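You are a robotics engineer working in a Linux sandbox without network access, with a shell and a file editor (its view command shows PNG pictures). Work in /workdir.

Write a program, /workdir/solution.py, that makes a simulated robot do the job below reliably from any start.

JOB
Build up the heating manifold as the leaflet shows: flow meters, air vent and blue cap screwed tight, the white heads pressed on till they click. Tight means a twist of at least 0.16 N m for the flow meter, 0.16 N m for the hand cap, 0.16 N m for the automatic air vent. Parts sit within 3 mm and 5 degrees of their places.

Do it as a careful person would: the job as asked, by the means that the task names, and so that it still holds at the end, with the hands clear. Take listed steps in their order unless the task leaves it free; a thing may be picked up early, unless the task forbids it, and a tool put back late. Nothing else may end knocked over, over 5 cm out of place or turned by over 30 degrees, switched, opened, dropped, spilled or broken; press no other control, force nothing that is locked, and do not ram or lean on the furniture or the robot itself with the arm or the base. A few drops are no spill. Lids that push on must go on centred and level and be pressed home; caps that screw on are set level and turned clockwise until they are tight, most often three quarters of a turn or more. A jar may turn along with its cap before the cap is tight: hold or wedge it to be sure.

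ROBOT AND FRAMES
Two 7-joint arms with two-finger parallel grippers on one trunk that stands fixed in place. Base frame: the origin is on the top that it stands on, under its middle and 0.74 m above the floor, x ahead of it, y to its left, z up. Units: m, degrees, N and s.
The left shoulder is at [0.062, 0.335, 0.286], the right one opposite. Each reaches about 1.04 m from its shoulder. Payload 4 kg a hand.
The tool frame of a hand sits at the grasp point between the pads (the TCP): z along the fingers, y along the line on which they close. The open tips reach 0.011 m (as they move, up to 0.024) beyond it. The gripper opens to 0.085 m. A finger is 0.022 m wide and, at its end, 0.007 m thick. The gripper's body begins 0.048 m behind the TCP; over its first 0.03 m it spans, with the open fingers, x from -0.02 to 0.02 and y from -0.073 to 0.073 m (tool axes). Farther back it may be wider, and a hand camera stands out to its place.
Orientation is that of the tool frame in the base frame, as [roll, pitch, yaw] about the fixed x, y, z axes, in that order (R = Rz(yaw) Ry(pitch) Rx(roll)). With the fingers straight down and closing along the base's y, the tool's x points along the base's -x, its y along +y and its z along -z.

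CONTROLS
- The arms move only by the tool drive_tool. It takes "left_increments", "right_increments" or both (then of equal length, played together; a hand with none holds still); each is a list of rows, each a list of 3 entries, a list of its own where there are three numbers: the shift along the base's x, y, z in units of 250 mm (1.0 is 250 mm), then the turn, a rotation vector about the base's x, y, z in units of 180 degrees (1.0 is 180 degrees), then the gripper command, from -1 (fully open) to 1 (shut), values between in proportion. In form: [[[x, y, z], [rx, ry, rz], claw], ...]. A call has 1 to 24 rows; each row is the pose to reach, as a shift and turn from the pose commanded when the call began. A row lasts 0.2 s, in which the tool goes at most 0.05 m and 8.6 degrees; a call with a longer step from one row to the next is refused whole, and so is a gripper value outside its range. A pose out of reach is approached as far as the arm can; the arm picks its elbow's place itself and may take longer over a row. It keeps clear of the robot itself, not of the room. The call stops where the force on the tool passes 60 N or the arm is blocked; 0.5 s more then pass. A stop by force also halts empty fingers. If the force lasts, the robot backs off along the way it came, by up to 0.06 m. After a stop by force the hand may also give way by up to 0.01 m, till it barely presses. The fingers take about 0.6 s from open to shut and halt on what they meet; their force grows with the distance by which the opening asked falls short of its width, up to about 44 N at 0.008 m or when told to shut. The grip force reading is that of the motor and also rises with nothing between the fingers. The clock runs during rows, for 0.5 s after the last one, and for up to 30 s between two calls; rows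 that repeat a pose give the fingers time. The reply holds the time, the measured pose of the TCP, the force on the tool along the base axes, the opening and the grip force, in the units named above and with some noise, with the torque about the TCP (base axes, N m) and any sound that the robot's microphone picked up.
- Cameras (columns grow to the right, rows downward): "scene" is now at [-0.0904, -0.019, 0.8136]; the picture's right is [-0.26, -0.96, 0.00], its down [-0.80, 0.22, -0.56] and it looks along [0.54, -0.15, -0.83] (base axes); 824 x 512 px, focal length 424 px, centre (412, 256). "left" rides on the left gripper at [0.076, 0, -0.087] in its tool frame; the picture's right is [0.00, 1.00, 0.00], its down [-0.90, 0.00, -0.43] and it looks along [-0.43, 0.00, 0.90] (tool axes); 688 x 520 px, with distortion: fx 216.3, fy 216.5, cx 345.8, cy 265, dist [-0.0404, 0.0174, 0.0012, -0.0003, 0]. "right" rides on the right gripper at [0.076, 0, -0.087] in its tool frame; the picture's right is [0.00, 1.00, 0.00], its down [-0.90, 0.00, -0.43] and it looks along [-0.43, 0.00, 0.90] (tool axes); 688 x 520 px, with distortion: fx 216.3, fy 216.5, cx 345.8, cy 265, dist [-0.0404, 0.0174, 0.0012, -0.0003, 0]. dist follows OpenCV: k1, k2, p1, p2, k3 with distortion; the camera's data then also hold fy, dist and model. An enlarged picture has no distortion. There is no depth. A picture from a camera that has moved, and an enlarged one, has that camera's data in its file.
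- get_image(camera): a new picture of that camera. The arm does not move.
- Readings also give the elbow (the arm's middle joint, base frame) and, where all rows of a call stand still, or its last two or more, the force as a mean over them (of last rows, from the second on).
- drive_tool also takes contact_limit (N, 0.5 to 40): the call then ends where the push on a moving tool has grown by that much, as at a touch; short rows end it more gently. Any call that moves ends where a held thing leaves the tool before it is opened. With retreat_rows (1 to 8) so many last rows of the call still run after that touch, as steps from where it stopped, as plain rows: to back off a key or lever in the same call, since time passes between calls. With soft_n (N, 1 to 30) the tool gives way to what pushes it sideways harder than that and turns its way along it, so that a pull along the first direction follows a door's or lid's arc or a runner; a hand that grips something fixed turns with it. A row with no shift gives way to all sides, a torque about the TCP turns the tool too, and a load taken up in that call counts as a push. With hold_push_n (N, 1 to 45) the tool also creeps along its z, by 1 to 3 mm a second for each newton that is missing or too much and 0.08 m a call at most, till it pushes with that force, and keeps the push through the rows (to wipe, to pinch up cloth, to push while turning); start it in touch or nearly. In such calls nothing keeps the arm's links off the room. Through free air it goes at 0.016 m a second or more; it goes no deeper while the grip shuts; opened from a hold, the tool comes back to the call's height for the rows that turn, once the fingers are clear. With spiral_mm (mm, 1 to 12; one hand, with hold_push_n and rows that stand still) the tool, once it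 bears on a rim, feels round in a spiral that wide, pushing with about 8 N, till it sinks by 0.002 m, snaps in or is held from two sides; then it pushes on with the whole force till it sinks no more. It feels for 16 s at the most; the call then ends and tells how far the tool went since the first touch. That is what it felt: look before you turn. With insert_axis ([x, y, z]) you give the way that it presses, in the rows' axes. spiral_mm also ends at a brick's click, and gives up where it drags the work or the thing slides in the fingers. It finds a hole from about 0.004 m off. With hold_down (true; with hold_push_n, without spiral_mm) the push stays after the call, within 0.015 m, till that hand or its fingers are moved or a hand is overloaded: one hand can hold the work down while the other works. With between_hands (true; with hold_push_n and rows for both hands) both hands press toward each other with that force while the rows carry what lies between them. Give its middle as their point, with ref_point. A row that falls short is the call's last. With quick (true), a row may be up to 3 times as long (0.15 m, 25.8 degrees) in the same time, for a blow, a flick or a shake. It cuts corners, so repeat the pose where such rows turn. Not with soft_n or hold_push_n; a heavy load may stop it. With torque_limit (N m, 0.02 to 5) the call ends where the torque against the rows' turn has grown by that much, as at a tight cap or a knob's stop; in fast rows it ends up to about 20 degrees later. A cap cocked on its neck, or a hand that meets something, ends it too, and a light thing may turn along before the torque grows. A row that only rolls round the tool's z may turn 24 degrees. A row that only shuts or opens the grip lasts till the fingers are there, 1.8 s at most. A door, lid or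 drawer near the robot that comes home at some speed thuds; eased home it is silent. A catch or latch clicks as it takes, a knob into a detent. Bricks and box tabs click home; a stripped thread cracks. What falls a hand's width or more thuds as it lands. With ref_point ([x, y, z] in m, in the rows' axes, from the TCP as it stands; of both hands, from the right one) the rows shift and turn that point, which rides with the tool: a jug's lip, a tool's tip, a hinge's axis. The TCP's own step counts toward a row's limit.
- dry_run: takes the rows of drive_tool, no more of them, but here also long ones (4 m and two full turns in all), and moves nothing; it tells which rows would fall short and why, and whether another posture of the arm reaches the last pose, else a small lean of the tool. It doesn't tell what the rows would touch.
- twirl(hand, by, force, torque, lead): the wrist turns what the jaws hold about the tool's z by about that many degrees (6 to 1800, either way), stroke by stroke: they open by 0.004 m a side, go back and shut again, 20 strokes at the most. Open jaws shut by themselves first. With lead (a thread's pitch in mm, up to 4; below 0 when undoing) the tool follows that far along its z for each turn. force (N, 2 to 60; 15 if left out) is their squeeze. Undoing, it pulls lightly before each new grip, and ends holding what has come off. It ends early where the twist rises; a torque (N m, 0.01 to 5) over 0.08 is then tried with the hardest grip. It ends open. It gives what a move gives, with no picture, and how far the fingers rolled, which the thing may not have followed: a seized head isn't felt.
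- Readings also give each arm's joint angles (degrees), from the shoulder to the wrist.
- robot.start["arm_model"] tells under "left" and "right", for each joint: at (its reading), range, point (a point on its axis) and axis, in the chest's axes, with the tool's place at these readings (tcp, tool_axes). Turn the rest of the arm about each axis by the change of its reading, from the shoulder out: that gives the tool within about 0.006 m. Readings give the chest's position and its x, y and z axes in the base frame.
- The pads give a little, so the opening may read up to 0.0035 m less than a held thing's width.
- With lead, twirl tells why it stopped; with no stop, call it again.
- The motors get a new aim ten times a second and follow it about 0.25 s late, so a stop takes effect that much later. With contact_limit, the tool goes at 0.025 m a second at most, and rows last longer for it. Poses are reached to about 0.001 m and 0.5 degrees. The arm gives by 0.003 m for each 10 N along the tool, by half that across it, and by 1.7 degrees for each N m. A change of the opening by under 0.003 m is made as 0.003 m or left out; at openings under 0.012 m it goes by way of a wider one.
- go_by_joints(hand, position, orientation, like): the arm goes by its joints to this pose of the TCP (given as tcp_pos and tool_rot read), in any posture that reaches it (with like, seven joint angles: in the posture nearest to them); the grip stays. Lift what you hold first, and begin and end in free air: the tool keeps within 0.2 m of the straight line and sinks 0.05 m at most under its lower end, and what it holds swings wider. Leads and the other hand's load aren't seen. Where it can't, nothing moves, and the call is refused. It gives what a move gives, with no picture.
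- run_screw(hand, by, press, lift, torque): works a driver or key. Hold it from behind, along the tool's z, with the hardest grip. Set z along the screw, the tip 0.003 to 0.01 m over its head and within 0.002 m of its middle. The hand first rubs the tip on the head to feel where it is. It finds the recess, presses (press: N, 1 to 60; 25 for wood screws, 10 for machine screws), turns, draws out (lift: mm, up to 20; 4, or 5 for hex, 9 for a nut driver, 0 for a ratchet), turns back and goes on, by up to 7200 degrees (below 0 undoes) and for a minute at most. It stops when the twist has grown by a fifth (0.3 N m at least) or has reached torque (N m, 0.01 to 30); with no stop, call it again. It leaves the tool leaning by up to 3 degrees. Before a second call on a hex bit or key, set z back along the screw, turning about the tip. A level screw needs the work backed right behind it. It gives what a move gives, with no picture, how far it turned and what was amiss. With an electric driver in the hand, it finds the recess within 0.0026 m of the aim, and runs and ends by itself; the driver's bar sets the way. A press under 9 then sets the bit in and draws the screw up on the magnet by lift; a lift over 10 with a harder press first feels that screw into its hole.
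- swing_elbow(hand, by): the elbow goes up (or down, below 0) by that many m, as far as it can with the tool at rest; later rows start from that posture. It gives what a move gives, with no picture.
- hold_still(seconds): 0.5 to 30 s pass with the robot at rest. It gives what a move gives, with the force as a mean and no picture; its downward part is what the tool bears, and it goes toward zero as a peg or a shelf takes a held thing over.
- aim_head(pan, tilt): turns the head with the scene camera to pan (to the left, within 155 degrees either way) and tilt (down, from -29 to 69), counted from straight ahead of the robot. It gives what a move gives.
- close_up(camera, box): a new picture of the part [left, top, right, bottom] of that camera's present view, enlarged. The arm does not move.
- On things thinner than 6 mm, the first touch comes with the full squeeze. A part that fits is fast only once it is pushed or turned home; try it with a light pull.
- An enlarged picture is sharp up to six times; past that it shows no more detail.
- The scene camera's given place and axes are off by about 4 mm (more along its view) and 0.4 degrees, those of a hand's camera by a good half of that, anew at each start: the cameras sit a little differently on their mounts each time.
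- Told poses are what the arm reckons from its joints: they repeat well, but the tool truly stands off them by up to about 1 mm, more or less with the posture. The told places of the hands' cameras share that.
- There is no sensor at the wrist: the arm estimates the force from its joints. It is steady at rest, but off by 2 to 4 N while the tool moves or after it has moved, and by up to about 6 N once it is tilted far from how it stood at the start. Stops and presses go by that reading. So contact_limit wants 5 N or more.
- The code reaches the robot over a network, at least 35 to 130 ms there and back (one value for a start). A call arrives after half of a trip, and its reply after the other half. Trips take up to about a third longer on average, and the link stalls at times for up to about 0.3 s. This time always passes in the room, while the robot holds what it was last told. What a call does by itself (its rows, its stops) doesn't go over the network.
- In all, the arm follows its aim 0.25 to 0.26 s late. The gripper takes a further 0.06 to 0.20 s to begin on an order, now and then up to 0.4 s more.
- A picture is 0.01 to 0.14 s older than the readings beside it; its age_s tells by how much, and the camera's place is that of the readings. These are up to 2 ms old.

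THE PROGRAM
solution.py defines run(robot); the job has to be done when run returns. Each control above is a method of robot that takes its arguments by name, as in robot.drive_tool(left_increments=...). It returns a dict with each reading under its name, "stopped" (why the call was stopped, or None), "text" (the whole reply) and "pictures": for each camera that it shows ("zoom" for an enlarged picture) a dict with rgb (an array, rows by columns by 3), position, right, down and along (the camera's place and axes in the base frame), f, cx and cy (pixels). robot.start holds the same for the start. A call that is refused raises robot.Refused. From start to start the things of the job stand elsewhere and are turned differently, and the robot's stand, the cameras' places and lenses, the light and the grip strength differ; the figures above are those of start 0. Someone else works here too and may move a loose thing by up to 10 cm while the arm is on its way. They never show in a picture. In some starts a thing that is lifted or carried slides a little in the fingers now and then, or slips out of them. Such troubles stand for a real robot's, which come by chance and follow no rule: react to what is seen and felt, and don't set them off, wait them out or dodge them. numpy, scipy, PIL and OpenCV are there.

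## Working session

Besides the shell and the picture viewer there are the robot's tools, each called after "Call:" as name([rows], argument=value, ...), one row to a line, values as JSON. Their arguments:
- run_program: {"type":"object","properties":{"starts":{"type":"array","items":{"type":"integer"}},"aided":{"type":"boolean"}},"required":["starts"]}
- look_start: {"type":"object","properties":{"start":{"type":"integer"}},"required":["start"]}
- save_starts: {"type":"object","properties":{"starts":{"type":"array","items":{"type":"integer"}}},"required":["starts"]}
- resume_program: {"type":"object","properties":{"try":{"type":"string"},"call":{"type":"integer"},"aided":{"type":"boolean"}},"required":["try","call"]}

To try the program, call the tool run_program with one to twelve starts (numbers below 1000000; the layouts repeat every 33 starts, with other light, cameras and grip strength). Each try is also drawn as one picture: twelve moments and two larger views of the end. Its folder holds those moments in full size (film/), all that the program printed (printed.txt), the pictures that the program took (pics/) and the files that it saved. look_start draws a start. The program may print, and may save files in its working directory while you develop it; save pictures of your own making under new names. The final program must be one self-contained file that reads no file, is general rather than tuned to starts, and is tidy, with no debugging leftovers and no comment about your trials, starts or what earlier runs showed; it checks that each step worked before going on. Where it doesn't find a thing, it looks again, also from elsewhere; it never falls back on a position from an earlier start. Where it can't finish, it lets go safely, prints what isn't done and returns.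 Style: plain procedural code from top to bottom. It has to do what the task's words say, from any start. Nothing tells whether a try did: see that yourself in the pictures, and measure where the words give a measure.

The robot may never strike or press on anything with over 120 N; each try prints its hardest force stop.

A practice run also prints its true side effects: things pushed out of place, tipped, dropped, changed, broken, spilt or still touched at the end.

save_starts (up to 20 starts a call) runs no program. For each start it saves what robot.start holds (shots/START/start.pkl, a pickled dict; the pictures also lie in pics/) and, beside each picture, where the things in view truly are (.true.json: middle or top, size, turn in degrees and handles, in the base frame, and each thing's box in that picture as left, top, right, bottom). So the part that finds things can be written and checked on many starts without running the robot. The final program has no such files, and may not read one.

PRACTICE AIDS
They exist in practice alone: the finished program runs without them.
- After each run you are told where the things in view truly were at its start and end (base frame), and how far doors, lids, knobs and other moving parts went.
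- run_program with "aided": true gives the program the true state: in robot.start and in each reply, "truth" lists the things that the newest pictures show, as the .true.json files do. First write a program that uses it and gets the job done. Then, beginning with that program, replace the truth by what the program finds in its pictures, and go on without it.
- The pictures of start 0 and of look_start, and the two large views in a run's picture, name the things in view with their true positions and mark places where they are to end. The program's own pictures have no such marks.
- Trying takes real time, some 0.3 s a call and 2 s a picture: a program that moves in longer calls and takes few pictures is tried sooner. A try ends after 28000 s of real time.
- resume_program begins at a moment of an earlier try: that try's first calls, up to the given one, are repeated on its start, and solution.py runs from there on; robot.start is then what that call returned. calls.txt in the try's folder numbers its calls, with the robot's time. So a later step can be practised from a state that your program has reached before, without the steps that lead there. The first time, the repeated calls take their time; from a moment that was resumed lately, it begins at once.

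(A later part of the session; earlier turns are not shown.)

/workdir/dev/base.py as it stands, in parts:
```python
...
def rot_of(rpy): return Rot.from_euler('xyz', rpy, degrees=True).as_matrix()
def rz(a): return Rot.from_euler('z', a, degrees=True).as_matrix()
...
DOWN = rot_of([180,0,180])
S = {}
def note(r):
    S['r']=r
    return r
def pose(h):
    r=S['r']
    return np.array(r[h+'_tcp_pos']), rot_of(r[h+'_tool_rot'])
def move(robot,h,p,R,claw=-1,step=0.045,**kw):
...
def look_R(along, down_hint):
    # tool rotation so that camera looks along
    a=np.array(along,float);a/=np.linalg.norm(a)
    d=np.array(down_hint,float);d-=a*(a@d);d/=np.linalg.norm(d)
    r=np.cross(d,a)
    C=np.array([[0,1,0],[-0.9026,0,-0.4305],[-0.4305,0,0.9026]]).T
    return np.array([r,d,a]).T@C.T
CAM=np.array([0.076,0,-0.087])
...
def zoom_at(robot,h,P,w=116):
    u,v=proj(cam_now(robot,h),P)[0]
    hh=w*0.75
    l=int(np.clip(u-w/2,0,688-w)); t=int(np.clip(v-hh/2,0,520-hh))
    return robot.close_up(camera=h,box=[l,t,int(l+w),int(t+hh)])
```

View /workdir/pics/m.png

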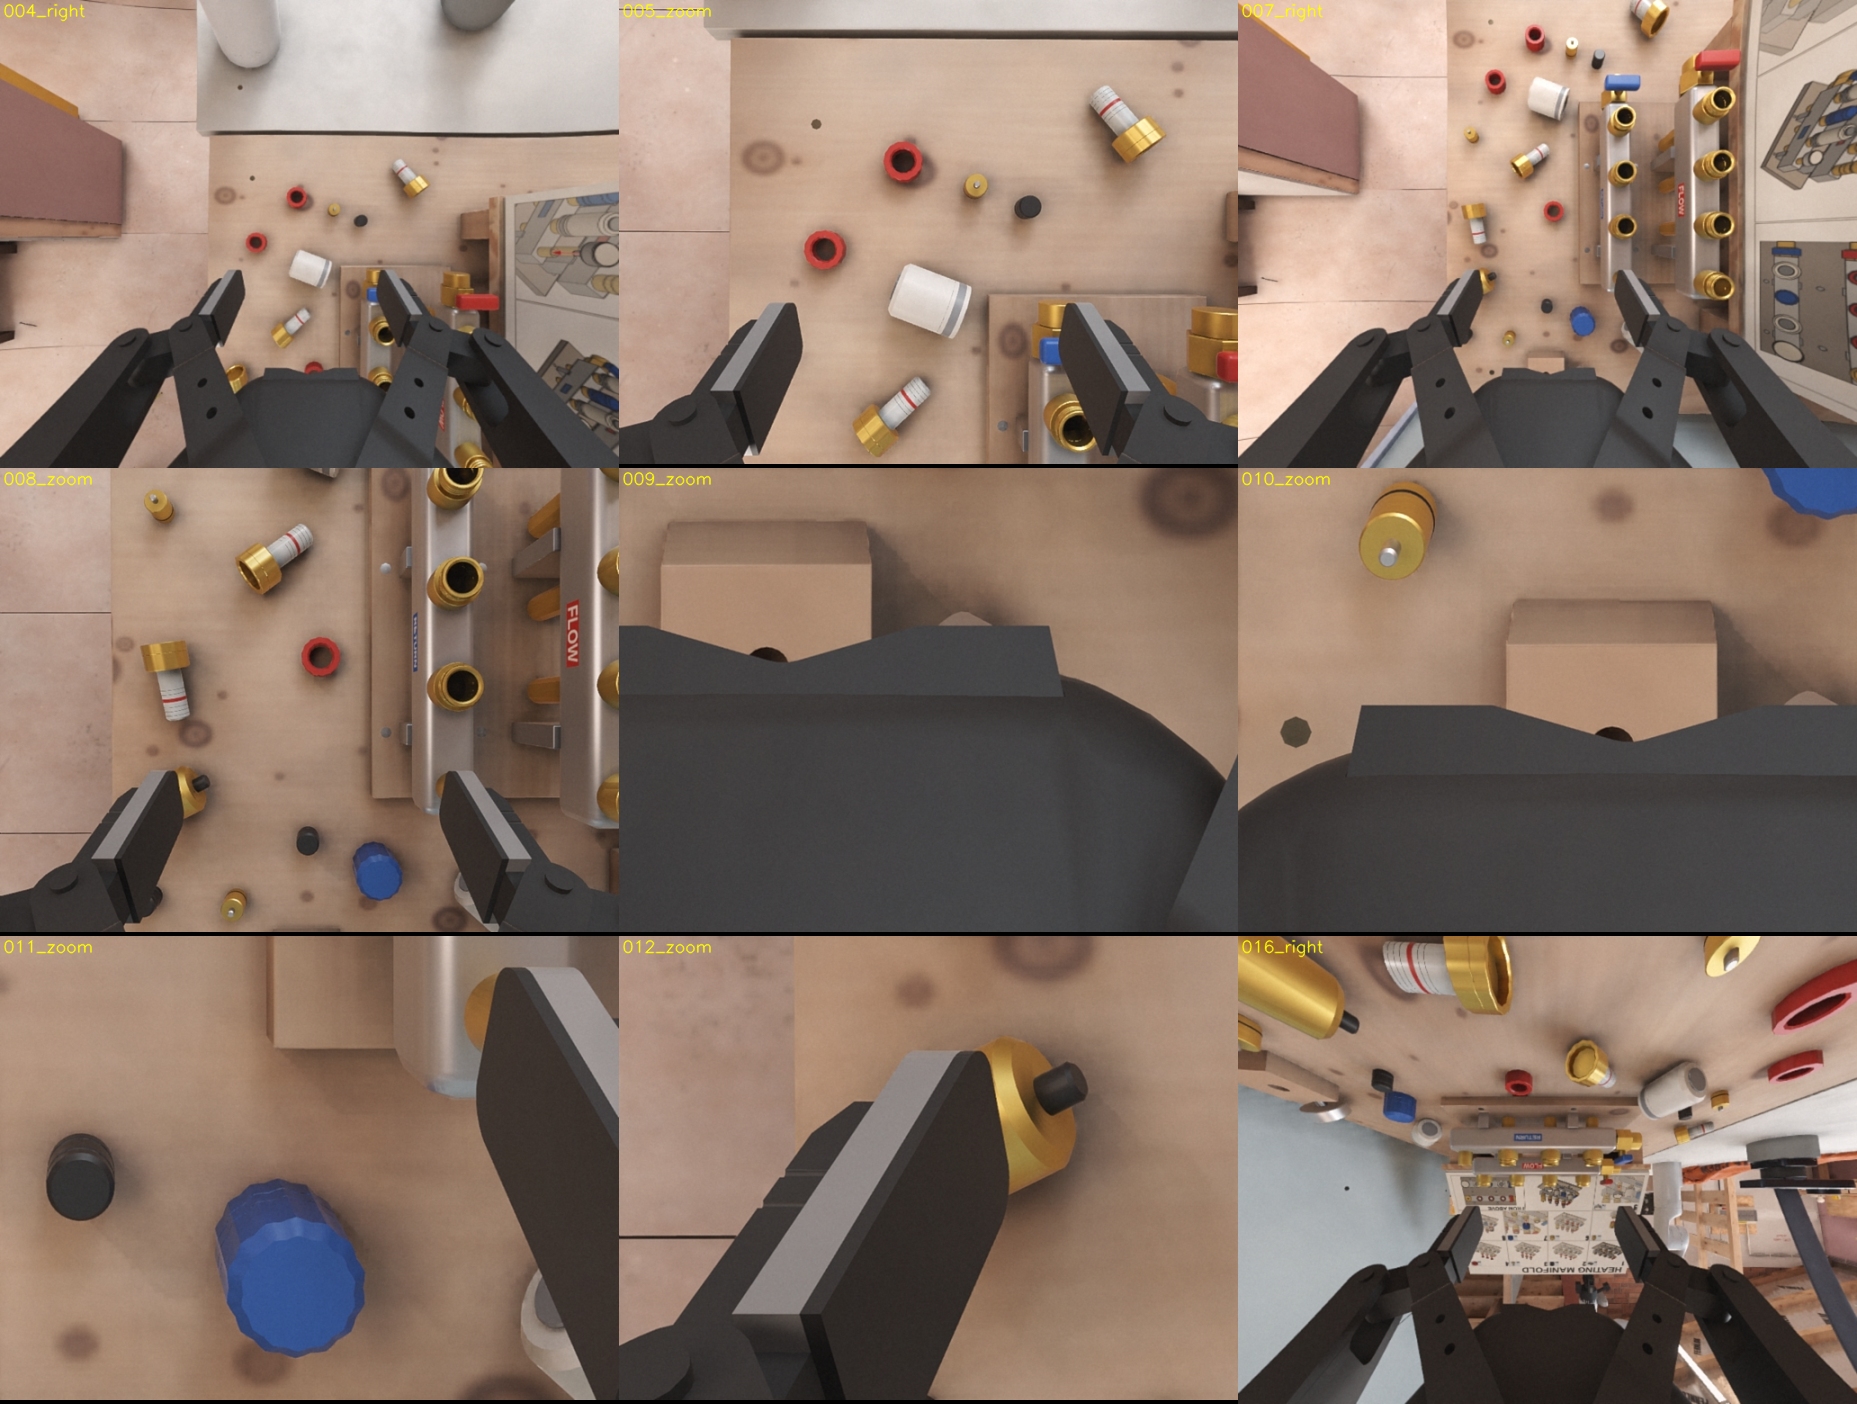

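View /workdir/pics/m2.png

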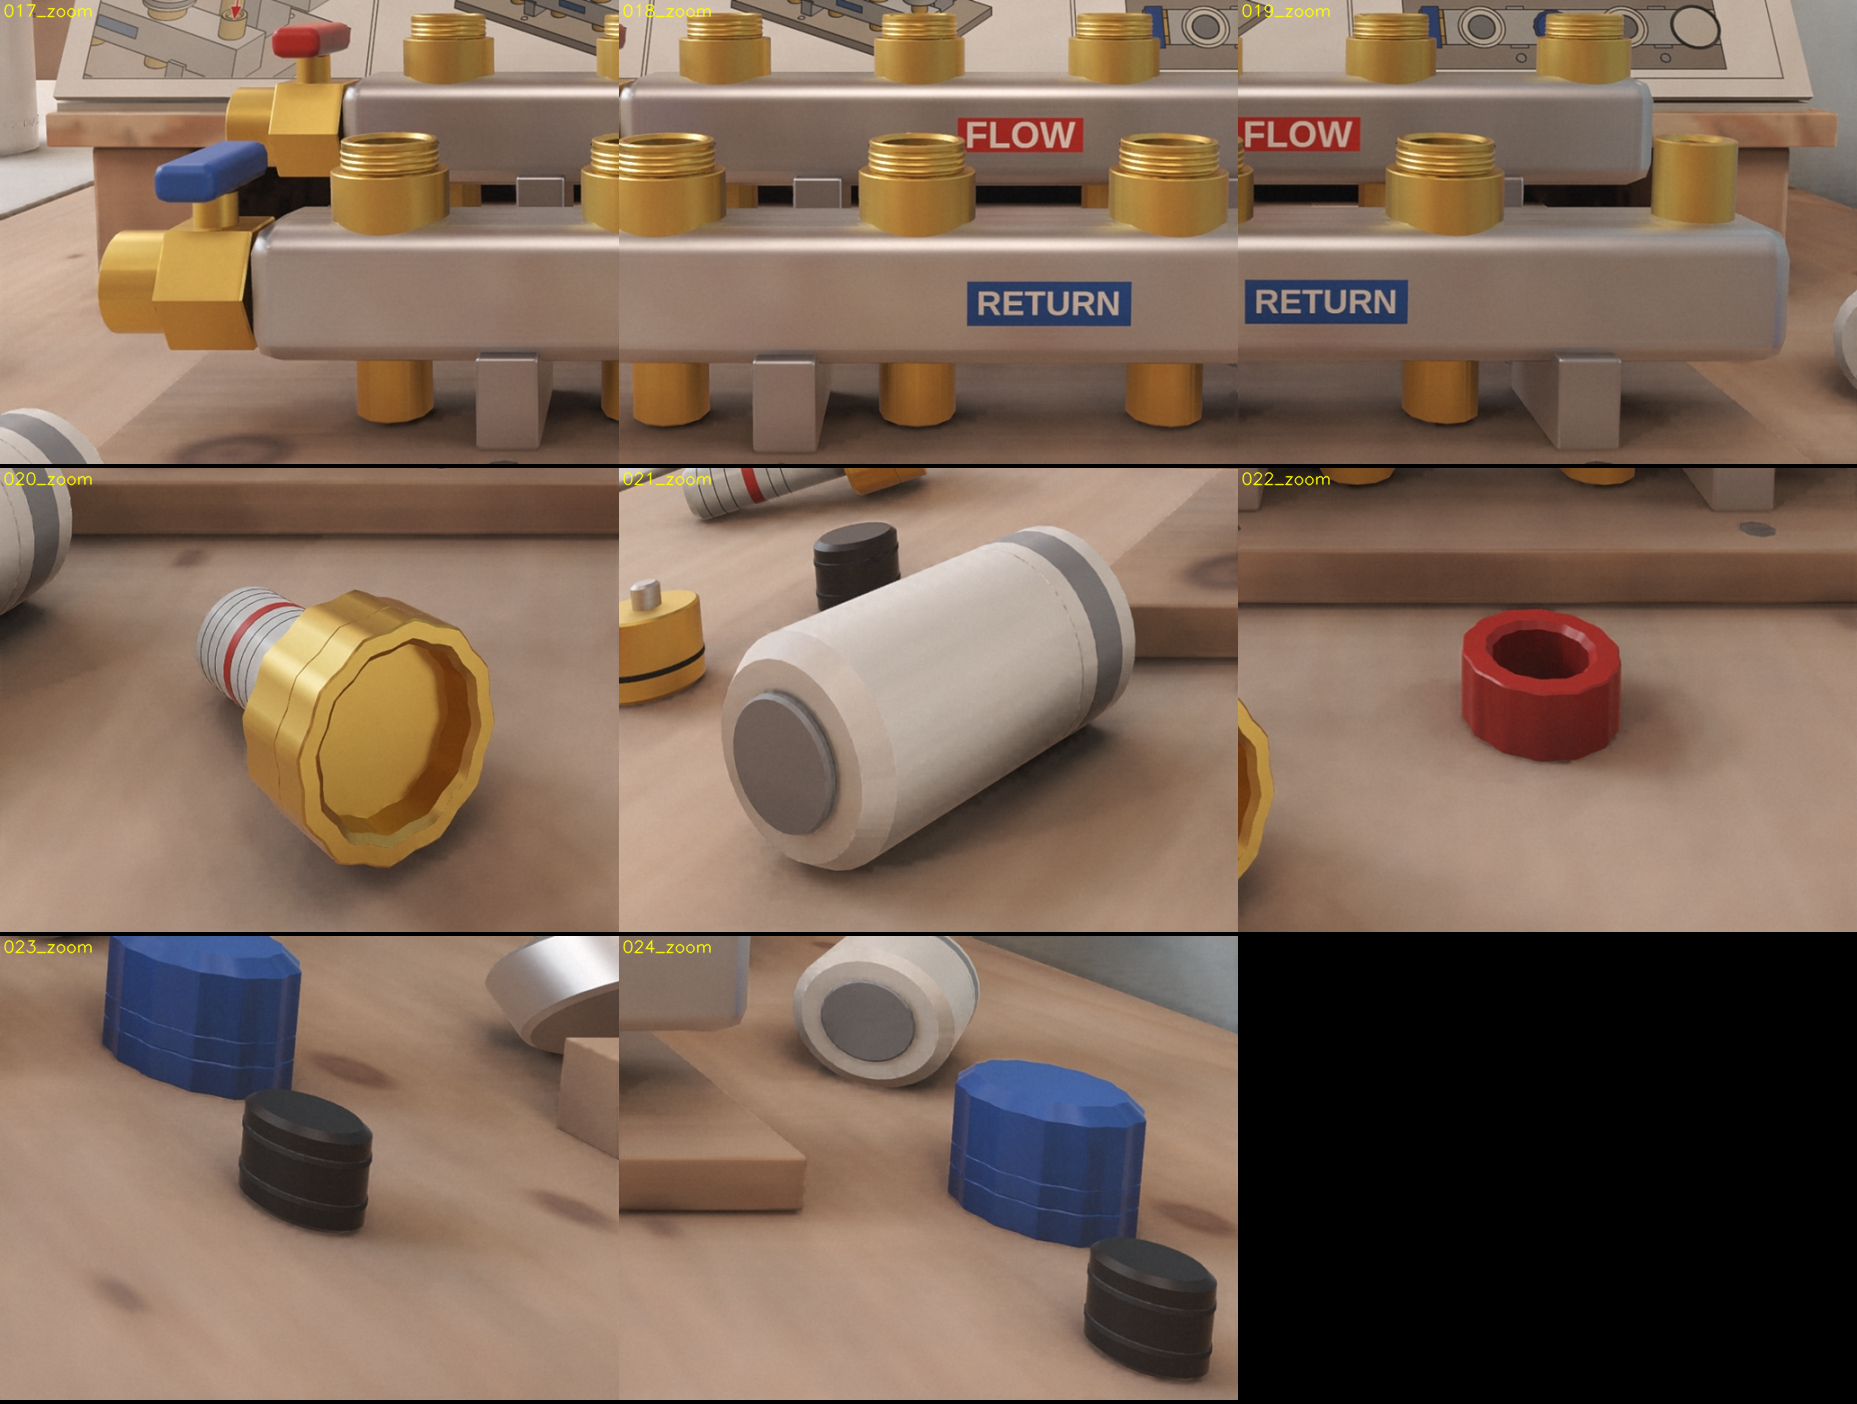

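```bash
cd /workdir; python3 - <<'E'
import pickle,numpy as np
exec(open('dev/base.py').read())
for s in range(0,35,3):
    d=pickle.load(open(f'shots/{s}/start.pkl','rb'))
    p=d['pictures']['right']; R=rot_of(d['right_tool_rot']); t=np.array(d['right_tcp_pos'])
    print(s,np.round(R.T@(p['position']-t),4),np.round(R.T@p['along'],4),np.round(R.T@p['right'],4),p['f'],p['fy'],p['cx'],p['cy'],p['dist'],p['rgb'].shape,'scene',d['pictures']['scene']['position'],d['pictures']['scene']['f'])
E
cat dev/base.py > solution.py; cat >> solution.py <<'E'
import time
def top_zoom(robot,P,h=0.2,yaw=0,w=116):
    R=rz(yaw)@DOWN
    cam=np.array([P[0],P[1],h])
    move(robot,'right',cam-R@CAM,R)
    return zoom_at(robot,'right',P,w)
def run(robot):
    note(robot.start)
    p,R=pose('left')
    r=move(robot,'left',[0.35,0.45,0.42],R)
    # gripper seen by the head
    r=note(robot.aim_head(pan=-25,tilt=20))
    pic=robot.get_image(camera='scene')['pictures']['scene']
    C=pic['position']; a=pic['along']; dn=pic['down']; rt=pic['right']
    R=np.array([-a,np.cross(dn,-a),dn]).T
    P=C+a*0.55+dn*0.09
    for claw in [-1,-0.4,0.1,0.5,1]:
        r=move(robot,'right',P,R,claw)
        r=note(robot.drive_tool(right_increments=[[[0,0,0],[0,0,0],claw]]*5))
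        print(claw,r['right_opening'],r['right_tcp_pos'],r['right_tool_rot'],r['right_grasp_force'])
        robot.close_up(camera='scene',box=[412-130,256-60,412+130,256+102])
    robot.close_up(camera='scene',box=[412-330,0,412+330,410])
    R=R@rz(90)
    r=move(robot,'right',P,R,0.1)
    print(r['text'])
    robot.close_up(camera='scene',box=[412-130,256-60,412+130,256+102])
    robot.close_up(camera='scene',box=[412-330,0,412+330,410])
    move(robot,'right',[0.45,-0.3,0.3],DOWN,-1)
    for P in [[0.568,-0.341,0.013],[0.665,-0.345,0.016],[0.399,-0.241,0.019]]:
        r=top_zoom(robot,P,0.2)
        print(r['right_tcp_pos'])
    for P,cam in [([0.787,-0.206,0.013],[0.70,-0.33,0.12]),([0.665,-0.345,0.016],[0.55,-0.4,0.12]),([0.443,-0.349,0.011],[0.44,-0.50,0.06])]:
        d=np.array(P)-cam; d[2]=0; d/=np.linalg.norm(d)
        R=look_R(d+[0,0,-0.1],[0,0,1])
        move(robot,'right',np.array(cam)+[0,0,0.1]-R@CAM,R)
        r=move(robot,'right',np.array(cam)-R@CAM,R)
        print(r['right_tcp_pos'],r['stopped'])
        zoom_at(robot,'right',P)
        move(robot,'right',np.array(cam)+[0,0,0.1]-R@CAM,R)
E
```

```text
0 [ 0.0752 -0.0004 -0.0863] [-0.43   -0.0015  0.9028] [-6.0e-04  1.0e+00  1.5e-03] 216.3 216.5 345.8 265.0 [-0.0404  0.0174  0.0012 -0.0003  0.    ] (520, 688, 3) scene [-0.0904 -0.019   0.8136] 424.3
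3 [ 0.0751  0.001  -0.0865] [-4.310e-01 -6.000e-04  9.024e-01] [-5.e-04  1.e+00  3.e-04] 216.3 216.5 345.8 265.0 [-0.0404  0.0174  0.0012 -0.0003  0.    ] (520, 688, 3) scene [-0.0958 -0.0503  0.8268] 347.2
6 [ 0.076   0.0004 -0.0864] [-0.4294 -0.0012  0.9032] [3.0e-04 1.0e+00 1.5e-03] 216.3 216.5 345.8 265.0 [-0.0404  0.0174  0.0012 -0.0003  0.    ] (520, 688, 3) scene [-0.0869 -0.0184  0.8176] 384.9
9 [ 0.075  -0.0002 -0.0863] [-0.4297  0.0016  0.903 ] [-2.0e-04  1.0e+00 -1.8e-03] 216.3 216.5 345.8 265.0 [-0.0404  0.0174  0.0012 -0.0003  0.    ] (520, 688, 3) scene [-0.0857 -0.0207  0.8201] 338.0
12 [ 0.0761 -0.0001 -0.0865] [-0.4304 -0.001   0.9027] [-1.3e-03  1.0e+00  4.0e-04] 216.3 216.5 345.8 265.0 [-0.0404  0.0174  0.0012 -0.0003  0.    ] (520, 688, 3) scene [-8.260e-02  3.000e-04  8.204e-01] 326.7
15 [ 0.0762 -0.0003 -0.0863] [-0.43   -0.0013  0.9029] [0.     1.     0.0014] 216.3 216.5 345.8 265.0 [-0.0404  0.0174  0.0012 -0.0003  0.    ] (520, 688, 3) scene [-0.0874 -0.0223  0.8183] 332.3
18 [ 0.0764  0.     -0.0864] [-4.294e-01  2.000e-04  9.031e-01] [-1.e-04  1.e+00 -3.e-04] 216.3 216.5 345.8 265.0 [-0.0404  0.0174  0.0012 -0.0003  0.    ] (520, 688, 3) scene [-0.0906 -0.0238  0.815 ] 306.7
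21 [ 0.0762 -0.0003 -0.0864] [-0.4319 -0.      0.9019] [1.3e-03 1.0e+00 6.0e-04] 216.3 216.5 345.8 265.0 [-0.0404  0.0174  0.0012 -0.0003  0.    ] (520, 688, 3) scene [-0.0925 -0.0311  0.8163] 307.0
24 [ 0.0759  0.0006 -0.0866] [-0.4294 -0.      0.9031] [1.1e-03 1.0e+00 5.0e-04] 216.3 216.5 345.8 265.0 [-0.0404  0.0174  0.0012 -0.0003  0.    ] (520, 688, 3) scene [-0.111  -0.04    0.8045] 312.8
27 [ 0.0755 -0.0005 -0.0865] [-0.4289 -0.0024  0.9033] [3.0e-04 1.0e+00 2.9e-03] 216.3 216.5 345.8 265.0 [-0.0404  0.0174  0.0012 -0.0003  0.    ] (520, 688, 3) scene [-0.0898 -0.0249  0.8164] 330.3
30 [ 0.0752  0.0002 -0.0865] [-0.4301 -0.0011  0.9027] [-7.e-04  1.e+00  9.e-04] 216.3 216.5 345.8 265.0 [-0.0404  0.0174  0.0012 -0.0003  0.    ] (520, 688, 3) scene [-0.0933 -0.0291  0.8144] 313.4
33 [ 0.0751  0.0002 -0.0863] [-4.293e-01 -4.000e-04  9.032e-01] [-2.e-04  1.e+00  4.e-04] 216.3 216.5 345.8 265.0 [-0.0404  0.0174  0.0012 -0.0003  0.    ] (520, 688, 3) scene [-0.0888 -0.0209  0.8161] 358.7
```

Call:
run_program(starts=[0])

```text
start 0: the program crashed; ended at 27 s after 25 calls; force stops 0; side effects: none; picture: runs/007_start0/film.png
truly, at the start (base frame, m): heating manifold middle [0.524, -0.12, 0.053], turned 0.0 degrees; seat bush middle [0.683, -0.244, 0.009], turned 21.0 degrees; lock ring middle [0.301, -0.26, 0.006], turned 93.0 degrees; valve insert middle [0.319, -0.208, 0.011], turned -141.0 degrees; seat bush middle [0.333, -0.17, 0.009], turned 144.0 degrees; lock ring middle [0.364, -0.316, 0.006], turned 46.0 degrees; valve insert middle [0.443, -0.349, 0.011], turned 58.0 degrees; seat bush middle [0.726, -0.36, 0.009], turned -56.0 degrees; lock ring middle [0.551, -0.234, 0.006], turned 4.0 degrees; valve insert middle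 [0.729, -0.297, 0.011], turned -27.0 degrees; dial thermometer middle [0.787, -0.206, 0.013], turned -10.0 degrees; flow meter middle [0.479, -0.264, 0.013], turned 131.0 degrees; flow meter middle [0.272, -0.104, 0.013], turned -146.0 degrees; flow meter middle [0.568, -0.341, 0.013], turned 7.0 degrees; actuator head middle [0.399, -0.241, 0.019], turned 69.0 degrees; actuator head middle [0.722, -0.112, 0.019], turned 48.0 degrees
truly, at the end (base frame, m): heating manifold middle [0.524, -0.12, 0.053], turned 0.0 degrees; seat bush middle [0.683, -0.244, 0.009], turned 21.0 degrees; lock ring middle [0.301, -0.26, 0.006], turned 93.0 degrees; valve insert middle [0.319, -0.208, 0.011], turned -141.0 degrees; seat bush middle [0.333, -0.17, 0.009], turned 144.0 degrees; lock ring middle [0.364, -0.316, 0.006], turned 46.0 degrees; valve insert middle [0.443, -0.349, 0.011], turned 58.0 degrees; seat bush middle [0.726, -0.36, 0.009], turned -56.0 degrees; lock ring middle [0.551, -0.234, 0.006], turned 4.0 degrees; valve insert middle [0.729, -0.297, 0.011], turned -27.0 degrees; dial thermometer middle [0.787, -0.206, 0.013], turned -10.0 degrees; flow meter middle [0.479, -0.264, 0.013], turned 131.0 degrees; flow meter middle [0.272, -0.104, 0.013], turned -146.0 degrees; flow meter middle [0.568, -0.341, 0.013], turned 7.0 degrees; actuator head middle [0.399, -0.241, 0.019], turned 69.0 degrees; actuator head middle [0.722, -0.112, 0.019], turned 48.0 degrees
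-1 0.0853 [0.3841, -0.3226, 0.4714] [179.0, -11.4, 166.3] 0.1
-0.4 0.0601 [0.3841, -0.3226, 0.4713] [179.0, -11.4, 166.3] 0.1
0.1 0.0384 [0.3841, -0.3226, 0.4713] [179.0, -11.4, 166.3] 0.0
0.5 0.0211 [0.3841, -0.3226, 0.4713] [179.0, -11.4, 166.3] 0.0
1 0.0 [0.3841, -0.3227, 0.4713] [179.0, -11.4, 166.3] 32.5
time: 23.4
left_tcp_pos: [0.3506, 0.4494, 0.4201]
left_tool_rot: [179.9, 0.0, -180.0]
left_ft_force: [0.1, -1.0, 0.6]
left_ft_torque: [0.31, -0.07, 0.13]
left_opening: 0.0853
left_grasp_force: 0.0
left_joint angles: [-90.4, 24.7, -102.2, 84.2, 24.6, 100.3, 171.7]
left_elbow: [0.0461, 0.5, 0.6708]
right_tcp_pos: [0.3841, -0.3226, 0.4713]
right_tool_rot: [179.0, -11.4, 166.3]
right_ft_force: [1.1, -1.5, -2.4]
right_ft_torque: [-0.05, 0.1, -0.08]
right_opening: 0.0379
right_grasp_force: 0.0
right_joint angles: [44.5, 16.1, 68.6, 67.2, -15.6, 117.6, -175.0]
right_elbow: [0.1541, -0.251, 0.688]
right hand out of reach, approached as far as the arm can: row 1 (row 1: joint 6, 7 at its end (1 is at the shoulder); short by 0.011 m and 8.0 degrees)
right joints allow a turn about the tool's z of: [0.0, -360.0]
chest position: [-0.0003, 0.0, 0.2857]
chest axes: [[1.0, 0.0, 0.0], [0.0, 1.0, 0.0], [0.0, 0.0, 1.0]]
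head pan, tilt: [-24.9, 19.9]
Traceback (most recent call last):
  File "solution.py", line 81, in run
    print(r['right_tcp_pos'])
          ~^^^^^^^^^^^^^^^^^
KeyError: 'right_tcp_pos'
```

```bash
cd /workdir; cat >> dev/base.py <<'E'
def spin(axis,deg):
    K=np.cross(np.eye(3),axis); a=np.radians(deg)[...,None,None]
    return np.eye(3)+np.sin(a)*K+(1-np.cos(a))*(K@K)
def arm_setup(start):
    m=start['arm_model']['right']
    ax=np.array(m['axis']); 
    S['arm']=dict(at=np.array(m['at']),axis=ax/np.linalg.norm(ax,axis=1)[:,None],point=np.array(m['point'])+start['chest position'],tcp=np.array(m['tcp'])+start['chest position'],rot=np.array(m['tool_axes']).T,range=np.array(m['range']))
def fk(q):
    A=S['arm']; q=np.atleast_2d(q); n=len(q)
    R=np.tile(np.eye(3),(n,1,1)); t=np.zeros((n,3)); pts=[];axs=[]
    for j in range(7):
        pts.append(R@A['point'][j]+t); axs.append(R@A['axis'][j])
        R=R@spin(A['axis'][j],q[:,j]-A['at'][j]); t=pts[-1]-R@A['point'][j]
    return R@A['tcp']+t,R@A['rot'],np.stack(pts,1),np.stack(axs,1)
def ik(P,R,j3=0):
    A=S['arm']; P=np.atleast_2d(P); R=np.reshape(R,(-1,3,3)); n=len(P)
    q=np.tile([0,35,j3,85,0,60,0.],(n,1))
    w=P-0.31*R[:,:,2]-A['point'][1]
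    q[:,0]=np.degrees(np.arctan2(w[:,1],w[:,0]))
    free=[0,1,3,4,5]
    for it in range(25):
        p,r,pts,axs=fk(q)
        e=np.hstack([P-p,0.3*(R[:,:,2]-r[:,:,2])])
        J=np.concatenate([np.cross(axs,p[:,None]-pts),0.3*np.cross(axs,r[:,None,:,2])],2)[:,free]
        d=np.linalg.solve(J@J.transpose(0,2,1)+1e-4*np.eye(5),J@e[...,None])[...,0]
        q[:,free]+=np.clip(np.degrees(d),-20,20)
    p,r,pts,axs=fk(q)
    q[:,6]=np.degrees(np.arctan2(np.sum(np.cross(r[:,:,0],R[:,:,0])*axs[:,6],1),np.sum(r[:,:,0]*R[:,:,0],1)))
    m=np.minimum(q-A['range'][:,0],A['range'][:,1]-q).min(1)
    return q,np.where(np.linalg.norm(e,axis=1)<0.001,m,-99)
def rpy_of(R): return [float(a) for a in Rot.from_matrix(R).as_euler('xyz',degrees=True)]
def goj(robot,p,R):
    q,m=ik(p,R)
    r=note(robot.go_by_joints(hand='right',position=[float(a) for a in p],orientation=rpy_of(R),like=[float(a) for a in q[0]]))
    print('goj',np.round(p,4),np.round(q[0],1),m.round(1),'->',r['time'],r['right_tcp_pos'],r['right_joint angles'],r['stopped'])
    return r
def park_left(robot):
    p,R=pose('left')
    move(robot,'left',[p[0]-0.03,p[1],0.46],R)
    move(robot,'left',[0.33,0.45,0.46],R)
E
python3 - <<'E'
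import pickle
exec(open('/workdir/dev/base.py').read())
d=pickle.load(open('/workdir/shots/0/start.pkl','rb')); arm_setup(d)
for s in [1,3,5,9]:
    e=pickle.load(open(f'/workdir/shots/{s}/start.pkl','rb'))
    p,r,_,_=fk(e['right_joint angles']); print(p-e['right_tcp_pos'],rpy_of(r[0]))
for P in [[0.5,-0.1,0.1],[0.3,-0.3,0.02],[0.25,-0.3,0.02],[0.78,-0.3,0.02],[0.8,-0.3,0.02]]:
  for yaw in [0,90,180,-90]:
    q,m=ik(P,rz(yaw)@DOWN); print(P,yaw,q.round(0),m.round(0))
E
```

```text
[[-0.00040039 -0.00018655  0.00035344]] [-179.98097421734147, -0.014742974853682965, -179.92418222169798]
[[-0.00036893  0.00025253 -0.00013101]] [179.9260864206652, 0.030993512008701082, -179.97378611105145]
[[1.74692451e-04 4.76233340e-04 8.02721443e-05]] [-179.96197745739417, 0.13636331351721043, 179.98668619542585]
[[-0.00014897 -0.00036055 -0.00016402]] [-179.9686888692319, 0.10751362668847327, -179.9986426479075]
[0.5, -0.1, 0.1] 0 [[ 27.  38.   0.  93.   0.  49. 153.]] [22.]
[0.5, -0.1, 0.1] 90 [[  27.   38.    0.   93.    0.   49. -117.]] [52.]
[0.5, -0.1, 0.1] 180 [[ 27.  38.   0.  93.   0.  49. -27.]] [52.]
[0.5, -0.1, 0.1] -90 [[27. 38.  0. 93.  0. 49. 63.]] [52.]
[0.3, -0.3, 0.02] 0 [[  7.  32.   0. 144.   0.   4. 173.]] [1.]
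[0.3, -0.3, 0.02] 90 [[  7.  32.   0. 144.   0.   4. -97.]] [1.]
[0.3, -0.3, 0.02] 180 [[  7.  32.   0. 144.   0.   4.  -7.]] [1.]
[0.3, -0.3, 0.02] -90 [[  7.  32.   0. 144.   0.   4.  83.]] [1.]
[0.25, -0.3, 0.02] 0 [[  9.  32.   0. 154.  -0.  -6. 172.]] [-9.]
[0.25, -0.3, 0.02] 90 [[  9.  32.   0. 154.  -0.  -6. -98.]] [-9.]
[0.25, -0.3, 0.02] 180 [[  9.  32.   0. 154.  -0.  -6.  -8.]] [-9.]
[0.25, -0.3, 0.02] -90 [[  9.  32.   0. 154.  -0.  -6.  82.]] [-9.]
[0.78, -0.3, 0.02] 0 [[  2.  77.   0.  22.  -0.  81. 178.]] [-3.]
[0.78, -0.3, 0.02] 90 [[  2.  77.   0.  22.  -0.  81. -92.]] [20.]
[0.78, -0.3, 0.02] 180 [[ 2. 77.  0. 22. -0. 81. -2.]] [20.]
[0.78, -0.3, 0.02] -90 [[ 2. 77.  0. 22. -0. 81. 88.]] [20.]
[0.8, -0.3, 0.02] 0 [[  2.  89.   0.  -6.  -0.  97. 178.]] [-99.]
[0.8, -0.3, 0.02] 90 [[  2.  89.   0.  -6.  -0.  97. -92.]] [-99.]
[0.8, -0.3, 0.02] 180 [[ 2. 89.  0. -6. -0. 97. -2.]] [-99.]
[0.8, -0.3, 0.02] -90 [[ 2. 89.  0. -6. -0. 97. 88.]] [-99.]
```

```bash
cd /workdir; cat dev/base.py > solution.py; cat >> solution.py <<'E'
import time
def top_zoom(robot,P,h=0.2,yaw=180,w=116):
    R=rz(yaw)@DOWN
    cam=np.array([P[0],P[1],h])
    goj(robot,cam-R@CAM,R)
    return zoom_at(robot,'right',P,w)
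def run(robot):
    note(robot.start); arm_setup(robot.start)
    park_left(robot)
    r=note(robot.aim_head(pan=-25,tilt=30))
    pic=robot.get_image(camera='scene')['pictures']['scene']
    C=pic['position']; a=pic['along']; dn=pic['down']; rt=pic['right']
    R=np.array([a,np.cross(dn,a),dn]).T
    P=C+a*0.55+dn*0.09
    r=goj(robot,P,R)
    print(r['text'])
    for claw in [-1,-0.4,0.1,0.5,1]:
        r=note(robot.drive_tool(right_increments=[[[0,0,0],[0,0,0],claw]]*5))
        print(claw,r['right_opening'],r['right_tcp_pos'],r['right_tool_rot'],r['right_grasp_force'])
        robot.close_up(camera='scene',box=[412-110,256-50,412+110,256+102])
    robot.close_up(camera='scene',box=[412-330,0,412+330,410])
    r=note(robot.drive_tool(right_increments=[[[0,0,0],[0,0,0],0.1]]*5))
    R=R@rz(90)
    r=goj(robot,P,R)
    robot.close_up(camera='scene',box=[412-110,256-50,412+110,256+102])
    robot.close_up(camera='scene',box=[412-330,0,412+330,410])
    r=note(robot.drive_tool(right_increments=[[[0,0,0],[0,0,0],-1]]*5))
    for P in [[0.665,-0.345,0.016],[0.568,-0.341,0.013],[0.399,-0.241,0.019]]:
        r=top_zoom(robot,P,0.2)
    for P,cam in [([0.787,-0.206,0.013],[0.70,-0.33,0.12]),([0.665,-0.345,0.016],[0.55,-0.42,0.10]),([0.443,-0.349,0.011],[0.44,-0.50,0.06])]:
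        d=np.array(P)-cam; d[2]=0; d/=np.linalg.norm(d)
        R=look_R(d+[0,0,-0.2],[0,0,1])
        goj(robot,np.array(cam)+[0,0,0.1]-R@CAM,R)
        r=move(robot,'right',np.array(cam)-R@CAM,R)
        print(r['right_tcp_pos'],r['stopped'],r['right_joint angles'])
        zoom_at(robot,'right',P)
        move(robot,'right',np.array(cam)+[0,0,0.1]-R@CAM,R)
    # manifold views for calibration
    for yaw in [180,90,-90,20]:
        R=rz(yaw)@DOWN
        goj(robot,np.array([0.55,-0.12,0.3])-R@CAM,R)
        zoom_at(robot,'right',[0.55,-0.12,0.09],240)
    R=rz(180)@DOWN
    goj(robot,np.array([0.55,-0.15,0.55])-R@CAM,R)
    robot.get_image(camera='right')
    robot.close_up(camera='right',box=[172,30,516,288])
    goj(robot,np.array([0.55,-0.35,0.40])-R@CAM,R)
    robot.get_image(camera='right')
    robot.aim_head(pan=10,tilt=45)
    robot.get_image(camera='scene')
E
```

```text
(no output)
```

Call:
run_program(starts=[0], aided=true)

```text
start 0: the program crashed; ended at 7 s after 5 calls; force stops 0; side effects: none; picture: runs/008_start0/film.png
truly, at the start (base frame, m): heating manifold middle [0.524, -0.12, 0.053], turned 0.0 degrees; seat bush middle [0.683, -0.244, 0.009], turned 21.0 degrees; lock ring middle [0.301, -0.26, 0.006], turned 93.0 degrees; valve insert middle [0.319, -0.208, 0.011], turned -141.0 degrees; seat bush middle [0.333, -0.17, 0.009], turned 144.0 degrees; lock ring middle [0.364, -0.316, 0.006], turned 46.0 degrees; valve insert middle [0.443, -0.349, 0.011], turned 58.0 degrees; seat bush middle [0.726, -0.36, 0.009], turned -56.0 degrees; lock ring middle [0.551, -0.234, 0.006], turned 4.0 degrees; valve insert middle [0.729, -0.297, 0.011], turned -27.0 degrees; dial thermometer middle [0.787, -0.206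, 0.013], turned -10.0 degrees; flow meter middle [0.479, -0.264, 0.013], turned 131.0 degrees; flow meter middle [0.272, -0.104, 0.013], turned -146.0 degrees; flow meter middle [0.568, -0.341, 0.013], turned 7.0 degrees; actuator head middle [0.399, -0.241, 0.019], turned 69.0 degrees; actuator head middle [0.722, -0.112, 0.019], turned 48.0 degrees
truly, at the end (base frame, m): heating manifold middle [0.524, -0.12, 0.053], turned 0.0 degrees; seat bush middle [0.683, -0.244, 0.009], turned 21.0 degrees; lock ring middle [0.301, -0.26, 0.006], turned 93.0 degrees; valve insert middle [0.319, -0.208, 0.011], turned -141.0 degrees; seat bush middle [0.333, -0.17, 0.009], turned 144.0 degrees; lock ring middle [0.364, -0.316, 0.006], turned 46.0 degrees; valve insert middle [0.443, -0.349, 0.011], turned 58.0 degrees; seat bush middle [0.726, -0.36, 0.009], turned -56.0 degrees; lock ring middle [0.551, -0.234, 0.006], turned 4.0 degrees; valve insert middle [0.729, -0.297, 0.011], turned -27.0 degrees; dial thermometer middle [0.787, -0.206, 0.013], turned -10.0 degrees; flow meter middle [0.479, -0.264, 0.013], turned 131.0 degrees; flow meter middle [0.272, -0.104, 0.013], turned -146.0 degrees; flow meter middle [0.568, -0.341, 0.013], turned 7.0 degrees; actuator head middle [0.399, -0.241, 0.019], turned 69.0 degrees; actuator head middle [0.722, -0.112, 0.019], turned 48.0 degrees
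Traceback (most recent call last):
  File "solution.py", line 105, in run
    r=goj(robot,P,R)
  File "solution.py", line 84, in goj
    r=note(robot.go_by_joints(hand='right',position=[float(a) for a in p],orientation=rpy_of(R),like=[float(a) for a in q[0]]))
           ~~~~~~~~~~~~~~~~~~^^^^^^^^^^^^^^^^^^^^^^^^^^^^^^^^^^^^^^^^^^^^^^^^^^^^^^^^^^^^^^^^^^^^^^^^^^^^^^^^^^^^^^^^^^^^^^^^^
Refused: it found no way there; nothing moved
```

```bash
cd /workdir; python3 - <<'E'
import pickle,json
exec(open('/workdir/dev/base.py').read())
d=pickle.load(open('/workdir/shots/0/start.pkl','rb')); arm_setup(d)
pic={k:np.array(v) for k,v in json.load(open('runs/008_start0/pics/005_scene.json')).items()} if 0 else None
import glob
f=sorted(glob.glob('runs/008_start0/pics/*scene.json'))[-1]
pic={k:np.array(v) for k,v in json.load(open(f)).items()}
C=pic['position']; a=pic['along']; dn=pic['down']; rt=pic['right']
for z in [dn,-rt]:
  for dist in [0.55,0.65,0.75]:
    R=np.array([a,np.cross(z,a),z]).T
    P=C+a*dist+z*0.09
    for k in [0,90,180,-90]:
        q,m=ik(P,R@rz(k)); print(P.round(2),k,q.round(0),m.round(0))
E
```

```text
[ 0.31 -0.22  0.5 ] 0 [[  6.  12.   0.  65. -19. 127. -39.]] [-10.]
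[ 0.31 -0.22  0.5 ] 90 [[   6.   12.    0.   65.  -19.  127. -129.]] [-10.]
[ 0.31 -0.22  0.5 ] 180 [[  6.  12.   0.  65. -19. 127. 141.]] [-10.]
[ 0.31 -0.22  0.5 ] -90 [[  6.  12.   0.  65. -19. 127.  51.]] [-10.]
[ 0.39 -0.26  0.45] 0 [[  1.  23.   0.  60. -15. 124. -31.]] [-7.]
[ 0.39 -0.26  0.45] 90 [[   1.   23.    0.   60.  -15.  124. -121.]] [-7.]
[ 0.39 -0.26  0.45] 180 [[  1.  23.   0.  60. -15. 124. 149.]] [-7.]
[ 0.39 -0.26  0.45] -90 [[  1.  23.   0.  60. -15. 124.  59.]] [-7.]
[ 0.47 -0.29  0.4 ] 0 [[ -3.  35.   0.  49. -13. 124. -26.]] [-7.]
[ 0.47 -0.29  0.4 ] 90 [[  -3.   35.    0.   49.  -13.  124. -116.]] [-7.]
[ 0.47 -0.29  0.4 ] 180 [[ -3.  35.   0.  49. -13. 124. 154.]] [-7.]
[ 0.47 -0.29  0.4 ] -90 [[ -3.  35.   0.  49. -13. 124.  64.]] [-7.]
[ 0.39 -0.16  0.58] 0 [[-28.  -8.   0. 122. -89.  93.  -6.]] [23.]
[ 0.39 -0.16  0.58] 90 [[-28.  -8.   0. 122. -89.  93. -96.]] [23.]
[ 0.39 -0.16  0.58] 180 [[-28.  -8.   0. 122. -89.  93. 174.]] [1.]
[ 0.39 -0.16  0.58] -90 [[-28.  -8.   0. 122. -89.  93.  84.]] [23.]
[ 0.47 -0.19  0.53] 0 [[-27.   8.   0. 117. -89.  92.   4.]] [25.]
[ 0.47 -0.19  0.53] 90 [[-27.   8.   0. 117. -89.  92. -86.]] [25.]
[ 0.47 -0.19  0.53] 180 [[ -27.    8.    0.  117.  -89.   92. -176.]] [-1.]
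[ 0.47 -0.19  0.53] -90 [[-27.   8.   0. 117. -89.  92.  94.]] [25.]
[ 0.55 -0.23  0.48] 0 [[-27.  22.   0. 107. -89.  92.   9.]] [25.]
[ 0.55 -0.23  0.48] 90 [[-27.  22.   0. 107. -89.  92. -81.]] [25.]
[ 0.55 -0.23  0.48] 180 [[ -27.   22.    0.  107.  -89.   92. -171.]] [4.]
[ 0.55 -0.23  0.48] -90 [[-27.  22.   0. 107. -89.  92.  99.]] [25.]
```

```bash
cd /workdir; sed -i 's/R=np.array(\[a,np.cross(dn,a),dn\]).T/R=np.array([a,np.cross(-rt,a),-rt]).T/; s/P=C+a\*0.55+dn\*0.09/P=C+a*0.65-rt*0.06/; s/box=\[412-110,256-50,412+110,256+102\]/box=[412-70,256-60,412+90,256+60]/; s/box=\[412-330,0,412+330,410\]/box=[412-70,256-120,412+270,256+120]/' solution.py
```

```text
(no output)
```

Call:
run_program(starts=[0], aided=true)

```text
start 0: the program ran to its end; ended at 100 s after 54 calls; force stops 0; side effects: none; picture: runs/009_start0/film.png
truly, at the start (base frame, m): heating manifold middle [0.524, -0.12, 0.053], turned 0.0 degrees; seat bush middle [0.683, -0.244, 0.009], turned 21.0 degrees; lock ring middle [0.301, -0.26, 0.006], turned 93.0 degrees; valve insert middle [0.319, -0.208, 0.011], turned -141.0 degrees; seat bush middle [0.333, -0.17, 0.009], turned 144.0 degrees; lock ring middle [0.364, -0.316, 0.006], turned 46.0 degrees; valve insert middle [0.443, -0.349, 0.011], turned 58.0 degrees; seat bush middle [0.726, -0.36, 0.009], turned -56.0 degrees; lock ring middle [0.551, -0.234, 0.006], turned 4.0 degrees; valve insert middle [0.729, -0.297, 0.011], turned -27.0 degrees; dial thermometer middle [0.787, -0.206, 0.013], turned -10.0 degrees; flow meter middle [0.479, -0.264, 0.013], turned 131.0 degrees; flow meter middle [0.272, -0.104, 0.013], turned -146.0 degrees; flow meter middle [0.568, -0.341, 0.013], turned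 7.0 degrees; actuator head middle [0.399, -0.241, 0.019], turned 69.0 degrees; actuator head middle [0.722, -0.112, 0.019], turned 48.0 degrees
truly, at the end (base frame, m): heating manifold middle [0.524, -0.12, 0.053], turned 0.0 degrees; seat bush middle [0.683, -0.244, 0.009], turned 21.0 degrees; lock ring middle [0.301, -0.26, 0.006], turned 93.0 degrees; valve insert middle [0.319, -0.208, 0.011], turned -141.0 degrees; seat bush middle [0.333, -0.17, 0.009], turned 144.0 degrees; lock ring middle [0.364, -0.316, 0.006], turned 46.0 degrees; valve insert middle [0.443, -0.349, 0.011], turned 58.0 degrees; seat bush middle [0.726, -0.36, 0.009], turned -56.0 degrees; lock ring middle [0.551, -0.234, 0.006], turned 4.0 degrees; valve insert middle [0.729, -0.297, 0.011], turned -27.0 degrees; dial thermometer middle [0.787, -0.206, 0.013], turned -10.0 degrees; flow meter middle [0.479, -0.264, 0.013], turned 131.0 degrees; flow meter middle [0.272, -0.104, 0.013], turned -146.0 degrees; flow meter middle [0.568, -0.341, 0.013], turned 7.0 degrees; actuator head middle [0.399, -0.241, 0.019], turned 69.0 degrees; actuator head middle [0.722, -0.112, 0.019], turned 48.0 degrees
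8] 0.0
0.1 0.0384 [0.4585, -0.2214, 0.5255] [-90.0, 30.2, -24.8] 0.1
0.5 0.0211 [0.4585, -0.2214, 0.5255] [-90.1, 30.2, -24.8] 0.0
1 0.0 [0.4585, -0.2214, 0.5254] [-90.1, 30.2, -24.8] 33.0
goj [ 0.4586 -0.2213  0.5253] [-32.8   8.1   0.  116.3 -85.5  96.5 -85.5] [20.5] -> 32.0 [0.4584, -0.2218, 0.5249] [-30.9, 7.8, 2.3, 116.5, -85.5, 96.8, -85.6] None
goj [ 0.589 -0.345  0.113] [-1.8 40.6  0.  85.   0.  54.4  1.8] [60.] -> 39.2 [0.5893, -0.3446, 0.1126] [-2.0, 40.8, -0.5, 84.7, 0.4, 54.8, 1.5] None
goj [ 0.492 -0.341  0.113] [ -1.6  30.5   0.  105.4   0.   44.1   1.6] [39.6] -> 40.9 [0.4915, -0.3409, 0.1132] [-2.2, 30.4, -0.9, 105.6, 0.7, 44.0, 1.1] None
goj [ 0.323 -0.241  0.113] [ 18.4  15.7   0.  132.9   0.   31.4 -18.4] [12.1] -> 42.9 [0.3226, -0.2411, 0.1132] [16.6, 15.7, -2.3, 132.9, 1.4, 31.4, -19.9] None
goj [ 0.7662 -0.2357  0.2287] [-11.   46.4   0.   74.6 -64.7  54.  -75.5] [63.] -> 47.0 [0.7661, -0.2353, 0.2287] [-11.3, 46.3, -0.6, 75.0, -64.7, 53.5, -75.1] None
[0.7665, -0.2362, 0.129] None [-13.5, 55.2, -4.3, 77.8, -70.4, 47.6, -62.3]
goj [ 0.6465 -0.3571  0.2087] [-23.3  31.7   0.  110.9 -88.9  41.9 -49.4] [34.1] -> 51.7 [0.6461, -0.3581, 0.209] [-23.1, 31.8, 0.6, 110.8, -88.7, 42.5, -49.7] None
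[0.6463, -0.3564, 0.107] None [-23.2, 44.6, 0.0, 113.9, -106.4, 43.7, -25.9]
goj [ 0.4423 -0.3848  0.1687] [-38.8  42.4   0.   98.1 -39.8  81.3 -30.6] [35.7] -> 57.3 [0.4424, -0.3848, 0.1692] [-38.9, 42.2, 0.0, 98.2, -39.8, 81.2, -30.6] None
[0.4419, -0.3843, 0.0683] None [-39.1, 54.1, -0.3, 98.9, -41.6, 71.9, -22.3]
goj [ 0.474 -0.12   0.213] [ 26.7  25.9   0.   90.9   0.   63.2 -26.7] [53.8] -> 63.5 [0.4738, -0.1199, 0.2129] [26.0, 25.8, -1.3, 91.1, 0.9, 62.9, -27.5] None
goj [ 0.55  -0.044  0.213] [  30.1   39.2    0.    67.3   -0.    73.5 -120.1] [43.5] -> 68.9 [0.5497, -0.0439, 0.2126] [31.1, 39.2, 1.8, 67.3, -1.1, 73.6, -119.5] None
goj [ 0.55  -0.196  0.213] [15.1 31.3  0.  81.6  0.  67.  74.9] [50.] -> 79.5 [0.5502, -0.1962, 0.2131] [13.9, 31.2, -1.9, 81.8, 1.0, 66.7, 74.2] None
goj [ 0.6214 -0.094   0.213 ] [ 22.7  45.5   0.   55.1  -0.   79.4 177.3] [-2.3] -> 85.3 [0.622, -0.0937, 0.213] [19.9, 46.1, -6.8, 54.4, 5.1, 79.9, 174.5] None
goj [ 0.474 -0.15   0.463] [ 23.3  21.1   0.   51.4  -0.  107.5 -23.3] [9.5] -> 96.3 [0.4742, -0.1502, 0.4627] [24.0, 20.9, 1.3, 51.8, -0.4, 107.1, -22.9] None
goj [ 0.474 -0.35   0.313] [-2.9 14.9  0.  87.9 -0.  77.2  2.9] [39.8] -> 98.8 [0.4738, -0.3503, 0.3127] [-1.6, 14.8, 1.9, 88.1, -0.6, 77.1, 3.7] None
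```

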